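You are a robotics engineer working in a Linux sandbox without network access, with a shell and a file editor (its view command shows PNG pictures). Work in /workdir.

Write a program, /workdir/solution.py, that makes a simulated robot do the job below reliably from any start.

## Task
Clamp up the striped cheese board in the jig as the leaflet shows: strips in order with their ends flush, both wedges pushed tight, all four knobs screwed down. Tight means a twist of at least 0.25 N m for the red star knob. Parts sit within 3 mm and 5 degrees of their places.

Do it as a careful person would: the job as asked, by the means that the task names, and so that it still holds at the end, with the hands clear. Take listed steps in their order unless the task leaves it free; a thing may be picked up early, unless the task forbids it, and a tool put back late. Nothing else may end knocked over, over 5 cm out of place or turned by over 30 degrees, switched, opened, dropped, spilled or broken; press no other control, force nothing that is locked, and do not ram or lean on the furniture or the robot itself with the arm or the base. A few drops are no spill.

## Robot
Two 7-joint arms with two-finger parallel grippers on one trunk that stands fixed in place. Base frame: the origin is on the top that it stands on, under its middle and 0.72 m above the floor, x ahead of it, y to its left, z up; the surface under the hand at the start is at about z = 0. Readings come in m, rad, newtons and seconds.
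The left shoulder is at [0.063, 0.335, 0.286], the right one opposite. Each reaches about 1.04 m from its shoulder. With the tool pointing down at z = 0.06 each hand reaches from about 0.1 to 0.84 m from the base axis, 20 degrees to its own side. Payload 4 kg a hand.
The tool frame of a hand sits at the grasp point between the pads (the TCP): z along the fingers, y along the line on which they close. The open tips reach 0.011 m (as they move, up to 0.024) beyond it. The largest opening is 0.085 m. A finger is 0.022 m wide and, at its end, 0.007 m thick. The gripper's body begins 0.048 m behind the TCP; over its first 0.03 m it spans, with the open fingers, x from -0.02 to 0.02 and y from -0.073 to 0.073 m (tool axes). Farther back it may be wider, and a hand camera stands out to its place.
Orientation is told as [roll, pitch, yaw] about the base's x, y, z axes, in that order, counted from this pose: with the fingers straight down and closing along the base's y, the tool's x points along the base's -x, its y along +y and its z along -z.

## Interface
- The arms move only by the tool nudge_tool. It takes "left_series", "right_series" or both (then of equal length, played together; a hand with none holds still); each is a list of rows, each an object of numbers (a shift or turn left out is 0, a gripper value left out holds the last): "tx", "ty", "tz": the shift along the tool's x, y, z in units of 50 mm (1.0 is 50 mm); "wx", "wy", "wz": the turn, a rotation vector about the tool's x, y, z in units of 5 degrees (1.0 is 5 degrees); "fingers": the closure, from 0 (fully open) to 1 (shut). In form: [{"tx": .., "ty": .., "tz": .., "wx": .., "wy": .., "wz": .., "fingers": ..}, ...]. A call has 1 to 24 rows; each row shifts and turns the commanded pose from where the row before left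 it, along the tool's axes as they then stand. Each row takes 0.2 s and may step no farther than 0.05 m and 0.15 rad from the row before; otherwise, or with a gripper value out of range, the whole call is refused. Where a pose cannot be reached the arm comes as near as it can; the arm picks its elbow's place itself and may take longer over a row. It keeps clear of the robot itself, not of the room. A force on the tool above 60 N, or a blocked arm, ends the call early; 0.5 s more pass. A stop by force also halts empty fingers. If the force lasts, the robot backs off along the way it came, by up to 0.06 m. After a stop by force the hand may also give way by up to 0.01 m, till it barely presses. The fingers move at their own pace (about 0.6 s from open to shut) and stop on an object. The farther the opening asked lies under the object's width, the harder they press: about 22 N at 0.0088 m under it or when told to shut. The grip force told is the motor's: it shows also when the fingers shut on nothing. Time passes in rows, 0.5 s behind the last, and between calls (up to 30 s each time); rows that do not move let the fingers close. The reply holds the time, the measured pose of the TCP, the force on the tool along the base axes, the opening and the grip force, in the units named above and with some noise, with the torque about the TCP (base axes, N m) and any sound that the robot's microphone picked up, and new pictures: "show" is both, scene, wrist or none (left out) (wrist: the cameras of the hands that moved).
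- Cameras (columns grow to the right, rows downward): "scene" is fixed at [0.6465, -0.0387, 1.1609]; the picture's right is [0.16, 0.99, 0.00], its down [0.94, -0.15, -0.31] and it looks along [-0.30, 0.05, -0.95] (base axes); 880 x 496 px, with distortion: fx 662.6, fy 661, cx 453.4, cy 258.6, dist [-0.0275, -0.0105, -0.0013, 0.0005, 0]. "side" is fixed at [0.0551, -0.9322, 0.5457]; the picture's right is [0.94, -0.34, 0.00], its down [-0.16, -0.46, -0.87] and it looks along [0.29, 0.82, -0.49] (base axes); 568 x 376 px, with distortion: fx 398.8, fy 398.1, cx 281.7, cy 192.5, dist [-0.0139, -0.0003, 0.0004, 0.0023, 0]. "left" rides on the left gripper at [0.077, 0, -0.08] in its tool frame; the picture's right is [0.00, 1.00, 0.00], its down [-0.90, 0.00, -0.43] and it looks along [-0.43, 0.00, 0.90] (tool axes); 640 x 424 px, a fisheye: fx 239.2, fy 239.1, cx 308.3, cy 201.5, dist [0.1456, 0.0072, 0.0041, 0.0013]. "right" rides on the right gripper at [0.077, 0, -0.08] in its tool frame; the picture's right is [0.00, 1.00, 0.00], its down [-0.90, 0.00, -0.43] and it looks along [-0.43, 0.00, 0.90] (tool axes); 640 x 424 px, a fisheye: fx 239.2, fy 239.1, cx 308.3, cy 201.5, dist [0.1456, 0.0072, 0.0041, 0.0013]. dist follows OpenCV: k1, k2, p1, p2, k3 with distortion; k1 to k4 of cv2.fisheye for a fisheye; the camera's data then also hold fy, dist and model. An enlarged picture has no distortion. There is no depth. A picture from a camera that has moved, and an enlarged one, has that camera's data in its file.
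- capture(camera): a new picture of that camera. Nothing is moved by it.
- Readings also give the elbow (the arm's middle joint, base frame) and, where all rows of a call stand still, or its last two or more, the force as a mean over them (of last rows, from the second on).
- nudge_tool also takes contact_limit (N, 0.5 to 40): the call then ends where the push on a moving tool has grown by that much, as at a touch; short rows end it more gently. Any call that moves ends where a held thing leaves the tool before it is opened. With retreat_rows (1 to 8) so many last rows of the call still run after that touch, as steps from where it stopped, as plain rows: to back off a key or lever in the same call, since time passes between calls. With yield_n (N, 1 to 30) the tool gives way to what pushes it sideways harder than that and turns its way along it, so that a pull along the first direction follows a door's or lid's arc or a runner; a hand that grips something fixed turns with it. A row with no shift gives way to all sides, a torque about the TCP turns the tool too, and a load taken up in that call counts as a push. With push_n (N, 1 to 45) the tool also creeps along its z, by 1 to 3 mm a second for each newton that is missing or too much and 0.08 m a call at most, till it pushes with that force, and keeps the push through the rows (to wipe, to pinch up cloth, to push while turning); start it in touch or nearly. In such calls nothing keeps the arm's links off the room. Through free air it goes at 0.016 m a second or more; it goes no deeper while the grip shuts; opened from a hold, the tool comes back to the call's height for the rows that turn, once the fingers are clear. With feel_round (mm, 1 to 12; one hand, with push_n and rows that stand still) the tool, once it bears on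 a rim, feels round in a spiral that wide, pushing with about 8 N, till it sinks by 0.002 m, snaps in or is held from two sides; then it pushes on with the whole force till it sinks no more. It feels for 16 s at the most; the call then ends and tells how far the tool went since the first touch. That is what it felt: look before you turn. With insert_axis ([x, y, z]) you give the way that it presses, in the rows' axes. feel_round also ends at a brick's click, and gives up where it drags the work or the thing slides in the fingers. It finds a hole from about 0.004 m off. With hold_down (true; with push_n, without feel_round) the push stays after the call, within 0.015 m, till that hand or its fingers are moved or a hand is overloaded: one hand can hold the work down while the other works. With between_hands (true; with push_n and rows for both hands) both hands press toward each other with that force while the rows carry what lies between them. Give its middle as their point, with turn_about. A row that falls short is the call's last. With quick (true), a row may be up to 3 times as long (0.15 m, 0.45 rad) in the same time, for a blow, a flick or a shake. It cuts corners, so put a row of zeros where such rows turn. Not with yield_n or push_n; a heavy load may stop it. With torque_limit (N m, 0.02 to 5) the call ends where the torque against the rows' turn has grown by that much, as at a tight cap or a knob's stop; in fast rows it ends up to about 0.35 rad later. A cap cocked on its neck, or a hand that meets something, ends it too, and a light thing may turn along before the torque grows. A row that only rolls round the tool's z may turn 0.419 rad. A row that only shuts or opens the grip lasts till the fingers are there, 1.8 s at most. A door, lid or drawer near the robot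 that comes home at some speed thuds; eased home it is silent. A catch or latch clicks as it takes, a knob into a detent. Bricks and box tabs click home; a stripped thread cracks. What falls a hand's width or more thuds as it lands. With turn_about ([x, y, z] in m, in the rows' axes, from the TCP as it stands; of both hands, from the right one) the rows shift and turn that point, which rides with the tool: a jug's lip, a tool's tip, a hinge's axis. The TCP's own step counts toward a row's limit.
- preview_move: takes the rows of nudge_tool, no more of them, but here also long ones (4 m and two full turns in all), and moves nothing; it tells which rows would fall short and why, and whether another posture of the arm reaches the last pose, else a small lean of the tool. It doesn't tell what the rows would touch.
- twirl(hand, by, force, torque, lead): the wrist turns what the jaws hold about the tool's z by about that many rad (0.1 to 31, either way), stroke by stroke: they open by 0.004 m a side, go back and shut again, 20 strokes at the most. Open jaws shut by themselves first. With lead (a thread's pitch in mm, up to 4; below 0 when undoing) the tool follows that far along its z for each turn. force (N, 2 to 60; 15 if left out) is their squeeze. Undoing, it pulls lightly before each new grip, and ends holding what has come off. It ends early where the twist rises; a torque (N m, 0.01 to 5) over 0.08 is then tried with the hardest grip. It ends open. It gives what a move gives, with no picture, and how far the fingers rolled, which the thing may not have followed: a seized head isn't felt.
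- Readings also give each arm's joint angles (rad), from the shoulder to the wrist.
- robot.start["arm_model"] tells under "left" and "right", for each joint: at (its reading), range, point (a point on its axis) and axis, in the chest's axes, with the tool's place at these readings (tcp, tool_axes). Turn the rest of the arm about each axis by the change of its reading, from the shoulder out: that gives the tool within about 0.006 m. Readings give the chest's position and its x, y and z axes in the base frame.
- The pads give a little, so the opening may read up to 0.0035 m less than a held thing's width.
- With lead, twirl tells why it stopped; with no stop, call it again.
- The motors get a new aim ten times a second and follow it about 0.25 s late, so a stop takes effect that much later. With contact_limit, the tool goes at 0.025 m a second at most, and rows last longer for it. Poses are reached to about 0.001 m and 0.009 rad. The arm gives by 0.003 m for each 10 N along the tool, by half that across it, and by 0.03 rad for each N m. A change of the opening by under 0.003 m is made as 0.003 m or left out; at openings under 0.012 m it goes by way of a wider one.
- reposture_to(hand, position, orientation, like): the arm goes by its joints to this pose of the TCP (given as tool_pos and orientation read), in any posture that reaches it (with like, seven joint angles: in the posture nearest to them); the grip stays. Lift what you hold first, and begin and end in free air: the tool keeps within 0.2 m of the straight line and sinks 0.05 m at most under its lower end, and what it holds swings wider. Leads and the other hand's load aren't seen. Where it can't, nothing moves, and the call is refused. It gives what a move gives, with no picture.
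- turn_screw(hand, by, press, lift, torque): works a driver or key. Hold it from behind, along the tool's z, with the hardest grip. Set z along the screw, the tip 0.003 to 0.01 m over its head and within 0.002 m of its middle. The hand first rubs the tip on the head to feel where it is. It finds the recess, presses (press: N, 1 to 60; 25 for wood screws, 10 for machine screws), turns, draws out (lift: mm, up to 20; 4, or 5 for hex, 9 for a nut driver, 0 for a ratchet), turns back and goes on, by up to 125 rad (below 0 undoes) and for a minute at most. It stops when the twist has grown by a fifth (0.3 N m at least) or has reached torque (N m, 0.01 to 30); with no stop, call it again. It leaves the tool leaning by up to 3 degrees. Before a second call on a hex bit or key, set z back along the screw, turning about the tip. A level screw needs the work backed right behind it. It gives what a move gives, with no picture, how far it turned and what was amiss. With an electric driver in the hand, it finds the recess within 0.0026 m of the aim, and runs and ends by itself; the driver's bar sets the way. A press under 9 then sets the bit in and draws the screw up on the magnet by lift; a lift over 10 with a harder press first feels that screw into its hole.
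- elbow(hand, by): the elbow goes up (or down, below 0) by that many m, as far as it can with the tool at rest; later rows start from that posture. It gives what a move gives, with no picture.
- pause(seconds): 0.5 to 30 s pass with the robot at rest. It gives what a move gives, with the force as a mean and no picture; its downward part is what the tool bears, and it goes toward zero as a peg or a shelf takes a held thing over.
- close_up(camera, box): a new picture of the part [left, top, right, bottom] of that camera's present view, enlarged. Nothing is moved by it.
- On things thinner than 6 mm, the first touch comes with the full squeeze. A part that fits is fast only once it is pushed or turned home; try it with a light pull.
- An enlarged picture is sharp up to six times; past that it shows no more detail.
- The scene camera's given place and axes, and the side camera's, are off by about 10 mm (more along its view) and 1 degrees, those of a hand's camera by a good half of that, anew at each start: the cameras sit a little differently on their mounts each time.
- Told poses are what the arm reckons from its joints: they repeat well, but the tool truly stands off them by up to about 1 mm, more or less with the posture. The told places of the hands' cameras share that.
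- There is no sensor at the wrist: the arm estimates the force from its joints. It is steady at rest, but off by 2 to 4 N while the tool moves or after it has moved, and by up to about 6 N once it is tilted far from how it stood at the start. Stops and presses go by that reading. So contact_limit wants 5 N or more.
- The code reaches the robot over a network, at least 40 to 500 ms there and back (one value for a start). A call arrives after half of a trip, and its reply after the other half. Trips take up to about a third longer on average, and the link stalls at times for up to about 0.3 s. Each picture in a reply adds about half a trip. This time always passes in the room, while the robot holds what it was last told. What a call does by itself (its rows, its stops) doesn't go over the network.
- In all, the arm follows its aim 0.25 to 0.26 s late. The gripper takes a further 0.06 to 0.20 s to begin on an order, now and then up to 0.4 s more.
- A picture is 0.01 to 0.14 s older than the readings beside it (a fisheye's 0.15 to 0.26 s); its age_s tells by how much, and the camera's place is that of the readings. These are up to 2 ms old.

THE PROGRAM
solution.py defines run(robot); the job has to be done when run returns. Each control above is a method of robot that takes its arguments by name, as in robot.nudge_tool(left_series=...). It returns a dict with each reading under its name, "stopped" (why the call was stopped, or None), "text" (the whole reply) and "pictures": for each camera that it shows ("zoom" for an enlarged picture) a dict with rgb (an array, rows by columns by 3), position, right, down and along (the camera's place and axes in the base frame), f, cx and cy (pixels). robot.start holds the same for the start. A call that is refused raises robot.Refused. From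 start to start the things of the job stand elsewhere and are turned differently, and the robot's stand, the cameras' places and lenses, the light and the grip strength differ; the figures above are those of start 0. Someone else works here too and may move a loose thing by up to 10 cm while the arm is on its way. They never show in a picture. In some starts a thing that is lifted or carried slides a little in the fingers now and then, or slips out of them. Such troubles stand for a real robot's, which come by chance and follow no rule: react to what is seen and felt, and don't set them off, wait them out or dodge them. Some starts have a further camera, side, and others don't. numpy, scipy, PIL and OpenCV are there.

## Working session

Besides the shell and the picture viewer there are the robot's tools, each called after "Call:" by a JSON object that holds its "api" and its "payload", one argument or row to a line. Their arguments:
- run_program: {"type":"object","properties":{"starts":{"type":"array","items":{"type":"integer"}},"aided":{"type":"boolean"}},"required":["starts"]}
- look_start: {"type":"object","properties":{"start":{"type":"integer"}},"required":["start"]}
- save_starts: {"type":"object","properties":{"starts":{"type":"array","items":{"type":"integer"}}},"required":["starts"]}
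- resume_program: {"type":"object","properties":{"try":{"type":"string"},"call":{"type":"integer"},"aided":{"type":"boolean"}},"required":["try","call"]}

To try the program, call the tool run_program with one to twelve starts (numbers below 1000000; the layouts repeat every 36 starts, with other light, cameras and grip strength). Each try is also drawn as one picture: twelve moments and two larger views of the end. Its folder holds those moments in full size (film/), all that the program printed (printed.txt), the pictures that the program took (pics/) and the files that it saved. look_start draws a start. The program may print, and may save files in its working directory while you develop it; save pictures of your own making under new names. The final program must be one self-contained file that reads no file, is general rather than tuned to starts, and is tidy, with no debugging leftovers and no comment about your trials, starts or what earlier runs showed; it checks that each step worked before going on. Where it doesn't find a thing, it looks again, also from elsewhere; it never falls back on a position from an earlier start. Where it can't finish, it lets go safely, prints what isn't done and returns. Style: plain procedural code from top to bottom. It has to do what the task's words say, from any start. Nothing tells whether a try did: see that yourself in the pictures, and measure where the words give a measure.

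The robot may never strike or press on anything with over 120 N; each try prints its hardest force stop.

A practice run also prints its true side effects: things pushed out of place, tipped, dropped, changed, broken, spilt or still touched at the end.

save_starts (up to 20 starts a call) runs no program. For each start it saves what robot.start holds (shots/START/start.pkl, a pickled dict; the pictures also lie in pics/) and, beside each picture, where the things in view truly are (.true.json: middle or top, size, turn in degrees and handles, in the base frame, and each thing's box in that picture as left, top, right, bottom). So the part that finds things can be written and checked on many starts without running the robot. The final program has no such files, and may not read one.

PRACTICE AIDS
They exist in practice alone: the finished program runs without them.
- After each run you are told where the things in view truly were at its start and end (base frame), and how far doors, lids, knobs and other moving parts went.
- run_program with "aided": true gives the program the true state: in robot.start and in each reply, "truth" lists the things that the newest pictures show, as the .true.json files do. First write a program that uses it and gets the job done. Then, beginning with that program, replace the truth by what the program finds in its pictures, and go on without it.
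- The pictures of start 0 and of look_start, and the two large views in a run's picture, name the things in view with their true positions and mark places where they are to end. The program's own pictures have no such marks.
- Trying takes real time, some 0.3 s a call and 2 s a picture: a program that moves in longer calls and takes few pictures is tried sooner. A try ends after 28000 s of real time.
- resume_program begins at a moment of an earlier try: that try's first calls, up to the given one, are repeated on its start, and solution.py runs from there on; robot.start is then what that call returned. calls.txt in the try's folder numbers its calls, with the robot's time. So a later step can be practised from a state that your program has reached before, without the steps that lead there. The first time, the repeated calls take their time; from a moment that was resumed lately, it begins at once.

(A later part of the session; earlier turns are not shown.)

```bash
cd /workdir && ls && wc -l src/* && cat src/a_motion.py src/b_camera.py
```

```text
C.pkl
J.pkl
ba.py
base.py
e0.npy
e1.npy
ld.py
lib.py
mont.py
mot.py
pics
plot_layout.py
runs
sh.py
shots
solution.py
src
start0
t.py
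t2.py
tr.py
v
  192 src/a_motion.py
   74 src/b_camera.py
   87 src/c_fit.py
   59 src/d_jig.py
  148 src/f_find.py
  124 src/g_space.py
   87 src/h_survey.py
    1 src/tab.py
   48 src/x_survey.py
  820 total
"""Clamp up the striped cheese board in its jig, as the leaflet shows.

The hand cameras are calibrated on the jig, the loose parts are found by colour and outline, and every
part is looked at before it is taken, in the hand, and where it has been put.
"""
from itertools import product
from types import SimpleNamespace

import cv2
import numpy as np
from scipy.optimize import least_squares
from scipy.spatial.transform import Rotation

PI = np.pi
DOWN = np.diag([-1.0, 1.0, -1.0])
SHOULDER = {"left": np.array([0.063, 0.335, 0.286]), "right": np.array([0.063, -0.335, 0.286])}
OTHER = {"left": "right", "right": "left"}
SIDE = {"left": 1.0, "right": -1.0}
WRIST = 0.3095

# The jig, in its own frame: x along the strips toward the end stop, y toward the fence.
FLOOR, TOP, FENCE, STOP = 0.018, 0.036, 0.1122, 0.0803
PEG_X, PEG_Y = 0.024, -0.1035
STUD_X, STUD_Y, STUD_TOP = 0.066, 0.136, 0.076
TAPER = np.arctan(0.0045 / 0.05)

# From the fence outward.
ORDER = ["walnut", "maple", "padauk", "maple", "walnut", "cherry", "walnut", "maple", "padauk", "maple", "walnut", "bar"]

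# For each kind of part: colour, length, width, height and how many there are.
KINDS = {
    "caul": ("pale", 0.296, 0.022, 0.024, 2), "maple": ("pale", 0.160, 0.016, 0.019, 4),
    "walnut": ("walnut", 0.160, 0.014, 0.019, 4), "padauk": ("red", 0.160, 0.012, 0.019, 2),
    "cherry": ("cherry", 0.160, 0.030, 0.019, 1), "bar": ("blue", 0.160, 0.018, 0.018, 1),
    "wedge": ("yellow", 0.050, 0.021, 0.032, 2), "knob": ("red", 0.038, 0.0365, 0.022, 4),
}

# For each colour: brightness, red over green, green over blue (logarithms, after white balance).
COLOURS = {
    "mat": [(3.0, -0.2, 0.12), (3.6, -0.27, 0.17), (4.5, -0.23, 0.19), (5.3, -0.15, 0.15)],
    "grey": [(5.35, 0.0, 0.0), (5.55, -0.06, -0.1)],
    "pale": [(4.2, 0.09, 0.16), (5.1, 0.09, 0.2), (5.4, 0.05, 0.14), (5.57, 0.02, 0.02)],
    "pine": [(4.4, 0.3, 0.54), (4.75, 0.25, 0.44), (5.0, 0.19, 0.38), (5.2, 0.15, 0.34), (5.5, 0.09, 0.27)],
    "walnut": [(3.9, 0.36, 0.33), (4.7, 0.33, 0.31), (5.25, 0.22, 0.25), (5.5, 0.22, 0.3)],
    "red": [(4.1, 1.1, 0.33), (4.7, 0.85, 0.3), (5.0, 0.68, 0.3), (5.3, 0.4, 0.25)],
    "cherry": [(4.5, 0.5, 0.71), (5.1, 0.34, 0.62), (5.3, 0.22, 0.55)],
    "yellow": [(4.0, 0.2, 1.0), (4.65, 0.21, 1.1), (5.1, 0.12, 0.88), (5.3, 0.04, 0.65)],
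    "blue": [(4.4, -0.47, -0.42), (5.1, -0.42, -0.27)],
}
HUE = {name: i for i, name in enumerate(COLOURS)}

# What the program knows at the moment.
W = SimpleNamespace()


def log(*words): pass  # DEV


# ---------------------------------------------------------------- poses: [x, y, z, yaw, pitch, roll]


def turn(vector):
    return Rotation.from_rotvec(vector).as_matrix()


def wrap(angle, period=2 * PI):
    return (angle + period / 2) % period - period / 2


def frame(pose):
    """Axes of a thing."""
    (cy, cp, cr), (sy, sp, sr) = np.cos(pose[3:]), np.sin(pose[3:])
    return np.array([[cy * cp, cy * sp * sr - sy * cr, cy * sp * cr + sy * sr],
                     [sy * cp, sy * sp * sr + cy * cr, sy * sp * cr - cy * sr], [-sp, cp * sr, cp * cr]])


def axes(pose):
    """Axes of a tool, which points down at zero pitch and roll."""
    return frame(pose) @ DOWN


def pose_from(position, matrix):
    return np.r_[position, np.arctan2(matrix[1, 0], matrix[0, 0]), -np.arcsin(np.clip(matrix[2, 0], -1, 1)),
                 np.arctan2(matrix[2, 1], matrix[2, 2])]


def placed(pose, points):
    return pose[:3] + np.asarray(points) @ frame(pose).T


def chain(pose, inner):
    """A pose that is given in the frame of another, in the base frame."""
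    return pose_from(placed(pose, inner[:3]), frame(pose) @ frame(inner))


def within(pose, outer):
    """A pose in the frame of another."""
    return pose_from((pose[:3] - outer[:3]) @ frame(outer), frame(outer).T @ frame(pose))


def undo(pose):
    return within(np.zeros(6), pose)


def raised(pose, by):
    return pose + [0, 0, by, 0, 0, 0]


def bearing(hand, point):
    return np.arctan2(point[1] - SHOULDER[hand][1], point[0] - SHOULDER[hand][0])


def wrist(pose):
    return pose[:3] + WRIST * frame(pose)[:, 2]


def wound(pose, middle):
    """The same pose, with the one of its equal yaws that lies nearest to middle."""
    return np.r_[pose[:3], middle + wrap(pose[3] - middle), pose[4:]]


def for_arm(hand, pose):
    """The same pose, with its yaw within the travel of the arm's last joint."""
    return wound(pose, bearing(hand, wrist(pose)) - PI)


def strain(hand, pose):
    """How near the arm is to its limits at a pose: 0 at ease, endless out of reach."""
    span = np.linalg.norm(wrist(pose) - SHOULDER[hand])
    twist = abs(pose[3] + PI - bearing(hand, wrist(pose)))
    if not 0.25 < span < 0.722 or twist > 3.0:
        return np.inf
    return 3 * max(0, twist - 2.4) + 40 * max(0, 0.275 - span, span - 0.70)


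# ---------------------------------------------------------------- moving


def call(name, **arguments):
    W.read = getattr(W.robot, name)(**arguments)
    return W.read


def measured(hand):
    return wound(np.r_[W.read[hand + "_tool_pos"], W.read[hand + "_orientation"][::-1]], W.aim[hand][3])


def opening_of(hand):
    return W.read[hand + "_gripper_width"]


def between(start, end, step, angle):
    change = end - start
    count = int(max(1, np.ceil(np.linalg.norm(change[:3]) / step), np.ceil(np.abs(change[3:]).sum() / angle)))
    return start + change * np.arange(1, count + 1)[:, None] / count


def move(hand, *poses, opening=None, step=0.048, settle=0, **options):
    """Go through the poses; False where the arm was stopped or fell short."""
    rows, last = [], W.aim[hand]
    for pose in poses:
        for point in between(last, pose, step, 0.145):
            shift = axes(last).T @ (point[:3] - last[:3]) / 0.05
            twist = Rotation.from_matrix(axes(last).T @ axes(point)).as_rotvec() / np.radians(5)
            rows.append(dict(zip(("tx", "ty", "tz", "wx", "wy", "wz"), np.r_[shift, twist].tolist())))
            last = point
    rows += [{} for _ in range(settle if rows else 1)]
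    if opening is not None:
        rows[0]["fingers"] = float(np.clip(1 - opening / 0.085, 0, 1))
    stopped = False
    for first in range(0, len(rows), 24):
        stopped = stopped or call("nudge_tool", **{hand + "_series": rows[first:first + 24]}, **options)["stopped"]
    W.aim[hand] = last
    error = np.abs(measured(hand) - last)
    if stopped or error[:3].max() > 0.01 or error[3:].max() > 0.06:
        if not options: log('move ended', hand, stopped, last, measured(hand), W.read[hand + '_joint angles'])  # DEV
        W.aim[hand] = measured(hand)
        return False
    return True


def rest_pose(hand):
    heading = 0.7 * SIDE[hand]
    return np.r_[SHOULDER[hand][:2] + 0.36 * np.array([np.cos(heading), np.sin(heading)]), 0.33, heading - PI, 0, 0]


def straighten(hand):
    """Take up the plain elbow-up posture at the place of rest."""
    pose = rest_pose(hand)
    call("reposture_to", hand=hand, position=pose[:3].tolist(), orientation=[0.0, 0.0, float(wrap(pose[3]))],
         like=[-0.7, 0.2, 0.0, 1.6, 0.0, 1.35, 0.0])
    W.aim[hand] = pose


# ---------------------------------------------------------------- pictures


def camera(view, mount=None):
    """Place and axes of the camera that took a view, with its mount's error taken out."""
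    if mount is None:
        mount = W.mount[view.hand]
    if view.known[0] is not mount:
        view.known = mount, (view.place + view.axes @ mount[:3], view.axes @ turn(mount[3:]))
    return view.known[1]


def project(view, points, mount=None):
    place, directions = camera(view, mount)
    local = (points - place) @ directions
    return view.middle + view.focal * local[..., :2] / np.maximum(local[..., 2:], 1e-3)


def sample(image, pixels):
    flat = pixels.reshape(len(pixels), -1, 2).astype(np.float32)
    return cv2.remap(image, flat, None, cv2.INTER_LINEAR).reshape(pixels.shape[:-1] + image.shape[2:])


def grid(low, high, cell, height):
    x, y = np.meshgrid(np.arange(low[0], high[0], cell), np.arange(low[1], high[1], cell), indexing="ij")
    return np.stack([x, y, np.full_like(x, height)], -1)


def make_view(hand, picture, pose, opening):
    """A picture with its camera's data, its tones for finding edges, and a mask that leaves out the fingers."""
    left, _, right = np.linalg.svd(np.c_[picture["right"], picture["down"], picture["along"]])
    view = SimpleNamespace(hand=hand, place=np.array(picture["position"]), axes=left @ right, focal=picture["f"],
                           middle=np.array([picture["cx"], picture["cy"]]), rgb=picture["rgb"], known=(None, None))
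    logs = np.log(cv2.GaussianBlur(view.rgb.astype(np.float32), (0, 0), 0.7) + 25)
    view.tones = logs @ np.float32([[0.4, 1.5, 0.0], [0.4, -1.5, -1.0], [0.2, 0.0, 1.0]])
    view.clear = np.ones(view.rgb.shape[:2], np.float32)
    half = opening / 2
    levels = [(0.026, half - 0.001, half + 0.011), (-0.02, half - 0.001, half + 0.026), (-0.05, 0, 0.07)]
    for side in (-1, 1):
        finger = np.array([[x, side * y, z] for z, *span in levels for y in span for x in (-0.014, 0.014)])
        cv2.fillConvexPoly(view.clear, cv2.convexHull(np.int32(project(view, pose[:3] + finger @ axes(pose).T))), 0)
    return view


def snap(hand, box=(143, 0, 473, 210)):
    picture = W.robot.close_up(camera=hand, box=list(box))["pictures"]["zoom"]
    keep(hand, picture)  # DEV
    return make_view(hand, picture, measured(hand), opening_of(hand))


def hues(view, points):
    """How far each point's colour agrees with each of the known colours; all zero where it is not in sight."""
    pixels = project(view, points)
    logs = np.log(sample(view.rgb, pixels) / W.white[view.hand] + 8, dtype=np.float32)
    light, red, green = logs.mean(-1), logs[..., 0] - logs[..., 1], logs[..., 1] - logs[..., 2]
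    shares = []
    for table in COLOURS.values():
        levels, reds, greens = np.transpose(table)
        a, b = np.interp(light, levels, reds), np.interp(light, levels, greens)
        shares.append(1 / (1 + ((red - a) ** 2 + (green - b) ** 2) / (0.07 + 0.1 * np.hypot(a, b)) ** 2) ** 3)
    shares = np.stack(shares, -1)
    return np.float32(shares / shares.sum(-1, keepdims=True) * (sample(view.clear, pixels) > 0.99)[..., None])


def fused_hues(views, points):
    """The colours at these points over several views, the steepest counting most."""
    total = 0
    for view in views:
        sight = camera(view)[0] - points
        steep = sight[..., 2] / np.linalg.norm(sight, axis=-1)
        total = total + hues(view, points) * np.float32(np.clip(steep - 0.6, 0, 1) ** 2)[..., None]
    return total / np.maximum(total.sum(-1, keepdims=True), 1e-4)
```

```bash
cd /workdir && cat src/c_fit.py src/d_jig.py src/f_find.py
```

```text
# ---------------------------------------------------------------- fitting known shapes to edges


def rectangle(x0, x1, y0, y1):
    return np.array([[x0, y0], [x1, y0], [x1, y1], [x0, y1]])


def edges(corners, top, foot=None, sides=None):
    """Short pieces of a prism's rims: their two ends, and the way they must face to be seen."""
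    pieces = []
    for i in range(len(corners)) if sides is None else sides:
        a, b = corners[i], corners[(i + 1) % len(corners)]
        length = np.linalg.norm(b - a)
        outward = [(b - a)[1] / length, (a - b)[0] / length, 0]
        count = max(1 + int(length > 0.009), round(length / 0.025))
        for k in range(count):
            p, q = a + (b - a) * (k + 0.12) / count, a + (b - a) * (k + 0.88) / count
            pieces.append([[*p, top], [*q, top], [0, 0, 1]])
            if foot is not None:
                pieces.append([[*p, foot], [*q, foot], outward])
    return np.array(pieces)


def profiles(view, pieces, pose, reach):
    """For each piece in sight: its middle, its normal in the picture and the contrast along that normal."""
    ends = placed(pose, pieces[:, :2])
    sight = camera(view)[0] - ends.mean(1)
    facing = np.sum(pieces[:, 2] @ frame(pose).T * sight, 1) / np.linalg.norm(sight, axis=1) > 0.12
    pixels = project(view, ends)
    along = pixels[:, 1] - pixels[:, 0]
    normals = along[:, ::-1] * [1, -1] / (np.linalg.norm(along, axis=1, keepdims=True) + 1e-9)
    line = pixels[:, :1] + along[:, None] * np.linspace(0, 1, 9)[:, None]
    seen = facing & (sample(view.clear, line).min(1) > 0.99)
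    comb = line[:, :, None] + normals[:, None, None] * np.arange(-reach - 1, reach + 1.1, 0.5)[:, None]
    tones = sample(view.tones, np.clip(comb, 0, len(view.tones) - 1)).mean(1)
    contrast = np.linalg.norm(tones[:, 4:] - tones[:, :-4], axis=2)
    return pieces[seen, :2].mean(1), normals[seen], contrast[seen]


def match(views, pieces, pose, spread):
    """One round of the fit: the pose within the spread that lays most rims on edges, and those edges."""
    nearest = min(np.linalg.norm(camera(view)[0] - pose[:3]) / view.focal for view in views)
    size = np.abs(pieces[:, :2]).max()
    reach = int(np.clip((2.2 * spread[:3].max() + size * spread[3:].max()) / nearest, 4, 60))
    found, slopes = [], []
    for view in views:
        points, normals, contrast = profiles(view, pieces, pose, reach)
        pixels = project(view, placed(pose, points))
        slopes.append(np.stack([np.sum((project(view, placed(pose + 0.01 * step, points)) - pixels) * normals, 1)
                                for step in np.diag(spread)], 1) * 100)
        found.append((view, points, normals, pixels, contrast))
    slopes, contrast = np.concatenate(slopes), np.concatenate([item[4] for item in found])
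    if len(slopes) < 8:
        return pose, 0.0, []
    crest = contrast / (contrast + 0.12) * (contrast / (cv2.dilate(contrast, np.ones((1, 7))) + 1e-6)) ** 2
    rows, dice = np.arange(len(slopes)), np.random.default_rng(0)
    best, width = np.zeros((1, 6)), 1.0
    for blur in (0.2, 0.12, 0.06, 0.03, 0.0, 0.0):
        soft = cv2.GaussianBlur(cv2.dilate(crest, np.ones((1, 1 + 2 * int(blur * reach)))), (0, 1), 1 + blur * reach)
        tries = np.r_[best, best[dice.integers(len(best), size=1500)] + dice.normal(0, width, (1500, 6))]
        spots = np.clip(np.rint(2 * (tries @ slopes.T + reach)), 0, 4 * reach).astype(int)
        merit = soft[rows, spots].mean(1) - 0.004 * np.sum(tries ** 2, 1)
        best, width = tries[np.argsort(-merit)[:25]], width * 0.5
    change = best[0]
    offsets = np.arange(-reach, reach + 0.1, 0.5)
    for tolerance in (1.5, 1.0, 1.0):
        peak = np.argmax(crest * np.exp(-0.5 * ((offsets - (slopes @ change)[:, None]) / 2.5) ** 2), 1)
        peak = np.clip(peak, 1, 4 * reach - 1)
        before, at, after = (contrast[rows, peak + k] for k in (-1, 0, 1))
        shift = offsets[peak] + np.clip(0.25 * (after - before) / np.maximum(2 * at - before - after, 1e-6), -0.5, 0.5)
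        weight = crest[rows, peak] / (1 + ((shift - slopes @ change) / tolerance) ** 2)
        change = np.linalg.solve(slopes.T * weight @ slopes + 0.3 * np.eye(6), slopes.T @ (weight * shift))
    links, first = [], 0
    for view, points, normals, pixels, _ in found:
        part = slice(first, first + len(points))
        links.append((view, points, normals, pixels + normals * shift[part, None], weight[part]))
        first += len(points)
    return pose + change * spread, float(weight.mean()), links


def fit(views, pieces, pose, spread):
    """Pose of a thing from a guess, how well its rims lie on edges (0 to 1), and those edges."""
    spread = np.array(spread, float)
    pose = match(views, pieces, np.array(pose, float), spread)[0]
    return match(views, pieces, pose, spread * 0.35)


# ---------------------------------------------------------------- finding the jig


def jig_edges():
    fence, rail = rectangle(-0.0983, 0.0983, FENCE, 0.1505), rectangle(-0.0983, 0.0983, -0.1505, -0.1222)
    stop, floor = rectangle(STOP, 0.0983, -0.056, FENCE), rectangle(-0.0983, 0.0983, -0.1222, FENCE)
    return np.concatenate([edges(fence, TOP, FLOOR, [0]), edges(fence, TOP, None, [1, 2, 3]),
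                           edges(rail, TOP, FLOOR, [2]), edges(rail, TOP, None, [0, 1, 3]),
                           edges(stop, 0.0293, FLOOR, [0, 3]), edges(stop, 0.0293, None, [1]),
                           edges(floor, FLOOR, None, [3])])


def spot_jig(view):
    """The jig's rough place in one view, from its grey floor and pale rim on the green mat."""
    plane = grid([0.05, view.place[1] - 0.6], [0.7, view.place[1] + 0.6], 0.004, 0.028)
    chroma = np.ascontiguousarray(sample(view.tones, np.clip(project(view, plane), 0, len(view.tones) - 1))[..., 1:])
    tries = []
    for yaw in np.radians(np.arange(-20, 21, 4)):
        x, y, _ = np.moveaxis(grid([-0.124, -0.164], [0.126, 0.166], 0.004, 0) @ turn([0, 0, yaw]), -1, 0)
        body = (np.abs(x) < 0.098) & (np.abs(y) < 0.15)
        rim = body & ((y > FENCE) | (y < -0.122) | ((x > STOP) & (y > -0.056)))
        pattern = np.where(rim[..., None], [0.13, -0.18], np.where(body[..., None], [0, 0], [-0.28, -0.15]))
        likeness = cv2.matchTemplate(chroma, np.float32(pattern), cv2.TM_CCOEFF_NORMED)
        for _ in range(3):
            i, j = np.unravel_index(likeness.argmax(), likeness.shape)
            tries.append((likeness[i, j], np.r_[plane[i, j, :2] + [0.124, 0.164], 0, yaw, 0, 0]))
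            likeness[max(i - 8, 0):i + 9, max(j - 8, 0):j + 9] = -1
    tries.sort(key=lambda item: -item[0])
    fits = [fit([view], jig_edges(), pose, [0.007, 0.007, 0.008, 0.03, 0.005, 0.005])[:2] for _, pose in tries[:12]]
    pose, quality = max(fits, key=lambda item: item[1])
    log('spot', pose, quality, sorted(np.round([f[1] for f in fits], 2).tolist()), tries[0][0])  # DEV
    return np.r_[pose[:2], 0, pose[3], 0, 0] if quality > 0.38 else None


def calibrate(hand, views, jig):
    """Find together where the jig stands for this hand, how its camera sits on the mount, and its white."""
    def misses(values, links):
        pose, mount = np.r_[values[6:8], 0, values[8], 0, 0], values[:6].copy()
        return np.concatenate([np.sqrt(weight) * np.sum((project(view, placed(pose, points), mount) - pixels) * normals, 1)
                               for view, points, normals, pixels, weight in links] + [mount * 60])

    values = np.r_[W.mount[hand], jig[[0, 1, 3]]]
    for spread in ([0.011, 0.011, 0.009, 0.02, 0.008, 0.008], [0.002, 0.002, 0.002, 0.005, 0.005, 0.005]):
        fits = [fit([view], jig_edges(), jig, spread) for view in views]
        links = [link for _, quality, found in fits if quality > 0.33 for link in found]
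        if len(links) < 3:
            return False
        for tolerance in (3.0, 0.7):
            values = least_squares(misses, values, args=(links,), loss="cauchy", f_scale=tolerance, x_scale=0.001).x
        W.mount[hand], jig = values[:6], np.r_[values[6:8], 0, values[8], 0, 0]
    floor = placed(jig, grid([-0.06, -0.07], [0.05, 0.08], 0.005, FLOOR))
    greys = np.concatenate([sample(view.rgb, pixels)[sample(view.clear, pixels) > 0.99]
                            for view in views for pixels in [project(view, floor)]])
    greys = np.median(greys / (greys.mean(1, keepdims=True) + 1e-6), 0)
    W.jig[hand], W.white[hand] = jig, greys
    log('cal', hand, jig[[0, 1, 3]] * 1000, values[:6] * 1000, np.round([f[1] for f in fits], 2), np.median(np.abs(misses(values, links))), greys)  # DEV
    return np.median(np.abs(misses(values, links))) < 1.0


# ---------------------------------------------------------------- finding the parts


def ring(radius, count, lobes=0.0):
    angles = np.arange(count) * 2 * PI / count
    return (radius + lobes * np.cos(5 * angles))[:, None] * np.c_[np.cos(angles), np.sin(angles)]


def new_part(kind, pose, on_side=False):
    length, width, height = KINDS[kind][1:4]
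    size = np.array([length, height, width] if on_side else [length, width, height])
    return SimpleNamespace(kind=kind, pose=np.array(pose, float), size=size, on_side=on_side, score=0.0)


def part_edges(part):
    """The rims of a part; a wedge's thin end and one lobe of a knob point along its x."""
    x, y, z = part.size / 2
    if part.kind == "knob":
        return np.concatenate([edges(ring(0.0159, 30, 0.0026), z, z - 0.012), edges(ring(0.0079, 12), z), edges(ring(0.0042, 8), z)])
    if part.kind == "wedge" and not part.on_side:
        return edges(np.array([[-x, -y], [x, -0.006], [x, 0.006], [-x, y]]), z, -z)
    pieces = [edges(rectangle(-x, x, -y, y), z, -z), edges(rectangle(-x, x, -y, y), z, -z, [1, 3])]
    if part.kind == "caul" and not part.on_side:
        pieces += [edges(ring(0.0049, 8) + [end, 0], z) for end in (-STUD_Y, STUD_Y)]
    return np.concatenate(pieces)


def probes(part):
    """Points of a part's top face, and groups of points just outside it."""
    x, y, _ = part.size / 2
    if part.kind == "knob":
        return ring(0.0115, 10, 0.002), [ring(0.026, 10), ring(0.003, 10)]
    y = 0.006 if part.kind == "wedge" else y
    line = np.linspace(0.003 - x, x - 0.003, 13)
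    inside = np.array([[a, b] for a in line for b in (-0.55 * y, 0.55 * y)])
    beside = [np.c_[line[1::2], np.full(6, side * (part.size[1] / 2 + 0.005))] for side in (-1, 1)]
    return inside, beside + [np.array([[end * (x + a), 0] for a in (0.005, 0.012, 0.022)]) for end in (-1, 1)]


def own_colour(kind, shares):
    return shares[..., HUE[KINDS[kind][0]]] + (0.4 * shares[..., HUE["pine"]] if kind in ("walnut", "maple") else 0)


def guesses(kind, plane, shares):
    """Places and turns at which the colour map shows something of this kind's colour and outline."""
    cell = plane[1, 0, 0] - plane[0, 0, 0]
    colour = np.pad(own_colour(kind, shares), 100)
    spots = np.argwhere((cv2.blur(colour, (13, 13)) > 0.25) if kind == "knob" else colour > 0.4)
    part = new_part(kind, np.zeros(6))
    inside, outside = probes(part)
    yaws = np.radians(np.arange(0, 72, 12) if kind == "knob" else np.arange(0, 180, 10 if kind == "wedge" else 2))
    flat, index = colour.ravel(), spots @ [colour.shape[1], 1]
    scores = np.zeros((len(spots), len(yaws)))
    for i, yaw in enumerate(yaws):
        steps = [np.rint(points @ turn([0, 0, yaw])[:2, :2].T / cell).astype(int) @ [colour.shape[1], 1]
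                 for points in [inside] + outside]
        scores[:, i] = flat[index[:, None] + steps[0]].mean(1)
        good = scores[:, i] > 0.4
        scores[good, i] -= sum(flat[index[good, None] + step].mean(1) for step in steps[1:]) * 1.2 / len(outside)
    places, turns, best = plane[0, 0, :2] + (spots - 100) * cell, yaws[scores.argmax(1)], scores.max(1)
    found = []
    while len(found) < KINDS[kind][4] + 6 and len(best) and best.max() > 0.35:
        i = best.argmax()
        found.append(np.r_[places[i], plane[0, 0, 2] - part.size[2] / 2, turns[i], 0, 0])
        local = (places - places[i]) @ turn([0, 0, turns[i]])[:2, :2]
        best[np.all(np.abs(local) < part.size[:2] / 2 + [0.01, 0.003], axis=1)] = 0
    return found


def top_colour(part, views):
    inside = probes(part)[0]
    points = placed(part.pose, np.c_[inside, np.full(len(inside), part.size[2] / 2)])
    shares = np.concatenate([hues(view, points[None])[0] for view in views])
    return own_colour(part.kind, shares).sum() / max(shares.sum(), 0.5 * len(inside))


def holes_up(caul, views):
    spots = placed(caul.pose, [[[end * along, 0, 0.012] for along in np.linspace(0.115, 0.141, 14)] for end in (-1, 1)])
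    for view in views:
        light = sample(view.rgb, project(view, spots)).mean(-1)
        if np.any((light[:, 7:].min(1) < 0.55 * np.median(light[:, :6], 1)) & (sample(view.clear, project(view, spots)).min(1) > 0)):
            return True
    return False


def best_views(views, point, count):
    middle = np.array(point[:3])[None, None]
    seen = [view for view in views if sample(view.clear, project(view, middle))[0, 0] > 0.99]
    return sorted(seen, key=lambda view: (middle[0, 0] - camera(view)[0])[2] / np.linalg.norm(middle - camera(view)[0]))[:count]


def refine(kind, guess, views):
    """The best fit among the ways in which a part of this kind may lie near the guess."""
    ways = [(0, 0, False)]
    if kind == "wedge":
        ways += [(PI, 0, False), (0, 0, True)]
    elif kind == "bar":
        ways += [(0, -0.35, False), (0, 0.35, False)]
    elif kind not in ("knob", "caul"):
        ways += [(0, 0, True)]
    top, parts = guess[2] + KINDS[kind][3] / 2, []
    for yaw, roll, on_side in ways:
        part = new_part(kind, guess + [0, 0, 0, yaw, 0, roll], on_side)
        part.pose[2] = max(top - part.size[2] / 2 - 0.003 * on_side, part.size[2] / 2)
        short = part.size[0] < 0.1
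        spread = [0.003, 0.003, 0.004, 0.12 if short else 0.02, 0.025, 0.12 if kind == "bar" else 0.02]
        part.pose, quality, _ = fit(views, part_edges(part), part.pose, spread)
        sunk = max(0.0, part.size[2] / 2 - 0.002 - part.pose[2])
        part.score = quality * min(1.0, top_colour(part, views) / 0.7) * (0.95 if on_side or roll else 1) - 40 * sunk
        parts.append(part)
    part = max(parts, key=lambda part: part.score)
    if kind == "caul" and not holes_up(part, views):
        part.on_side, part.size, part.score = True, part.size[[0, 2, 1]], part.score * 0.8
    return part


def box_gap(pose, size, points):
    """Distance of points from a box; below zero inside it."""
    over = np.abs((points - pose[:3]) @ frame(pose)) - np.asarray(size) / 2
    return np.linalg.norm(np.maximum(over, 0), axis=-1) + np.minimum(over.max(-1), 0)


def overlap(part, other):
    line = placed(part.pose, np.linspace(-0.45, 0.45, 10)[:, None] * [part.size[0], 0, 0])
    return np.mean(box_gap(other.pose, other.size, line) < 0.001)


def find_parts(views, low, high, height, kinds=KINDS):
    """The loose parts that the views show within a window, with their tops at about that height."""
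    plane = grid(low, high, 0.002, height)
    shares = fused_hues(views, plane)
    x, y, _ = np.moveaxis((plane - W.jig["left"][:3]) @ frame(W.jig["left"]), -1, 0)
    walls = (y > FENCE) | (y < -0.121) | ((x > STOP) & (y > -0.057))
    shares[(np.abs(x) < 0.1) & (np.abs(y) < 0.152) & ((walls & (height < 0.045)) | (height < 0.03))] = 0
    beside = y < -0.66
    x, y, _ = np.moveaxis((plane - W.leaflet[:3]) @ turn([0, 0, W.leaflet[3]]), -1, 0)
    shares[beside | ((x > -0.004) & (np.abs(y) < 0.212)) | (x > 0.195)] = 0
    parts = []
    for kind in kinds:
        found = [refine(kind, guess, near) for guess in guesses(kind, plane, shares) if (near := best_views(views, guess, 4))]
        for part in sorted(found, key=lambda part: -part.score):
            if part.score > 0.3 and all(overlap(part, other) < 0.3 for other in parts + W.laid):
                parts.append(part)
                if kind == "caul":
                    shares[box_gap(part.pose, part.size + [0, 0, 0.05], plane) < 0.002] = 0
    return parts
```

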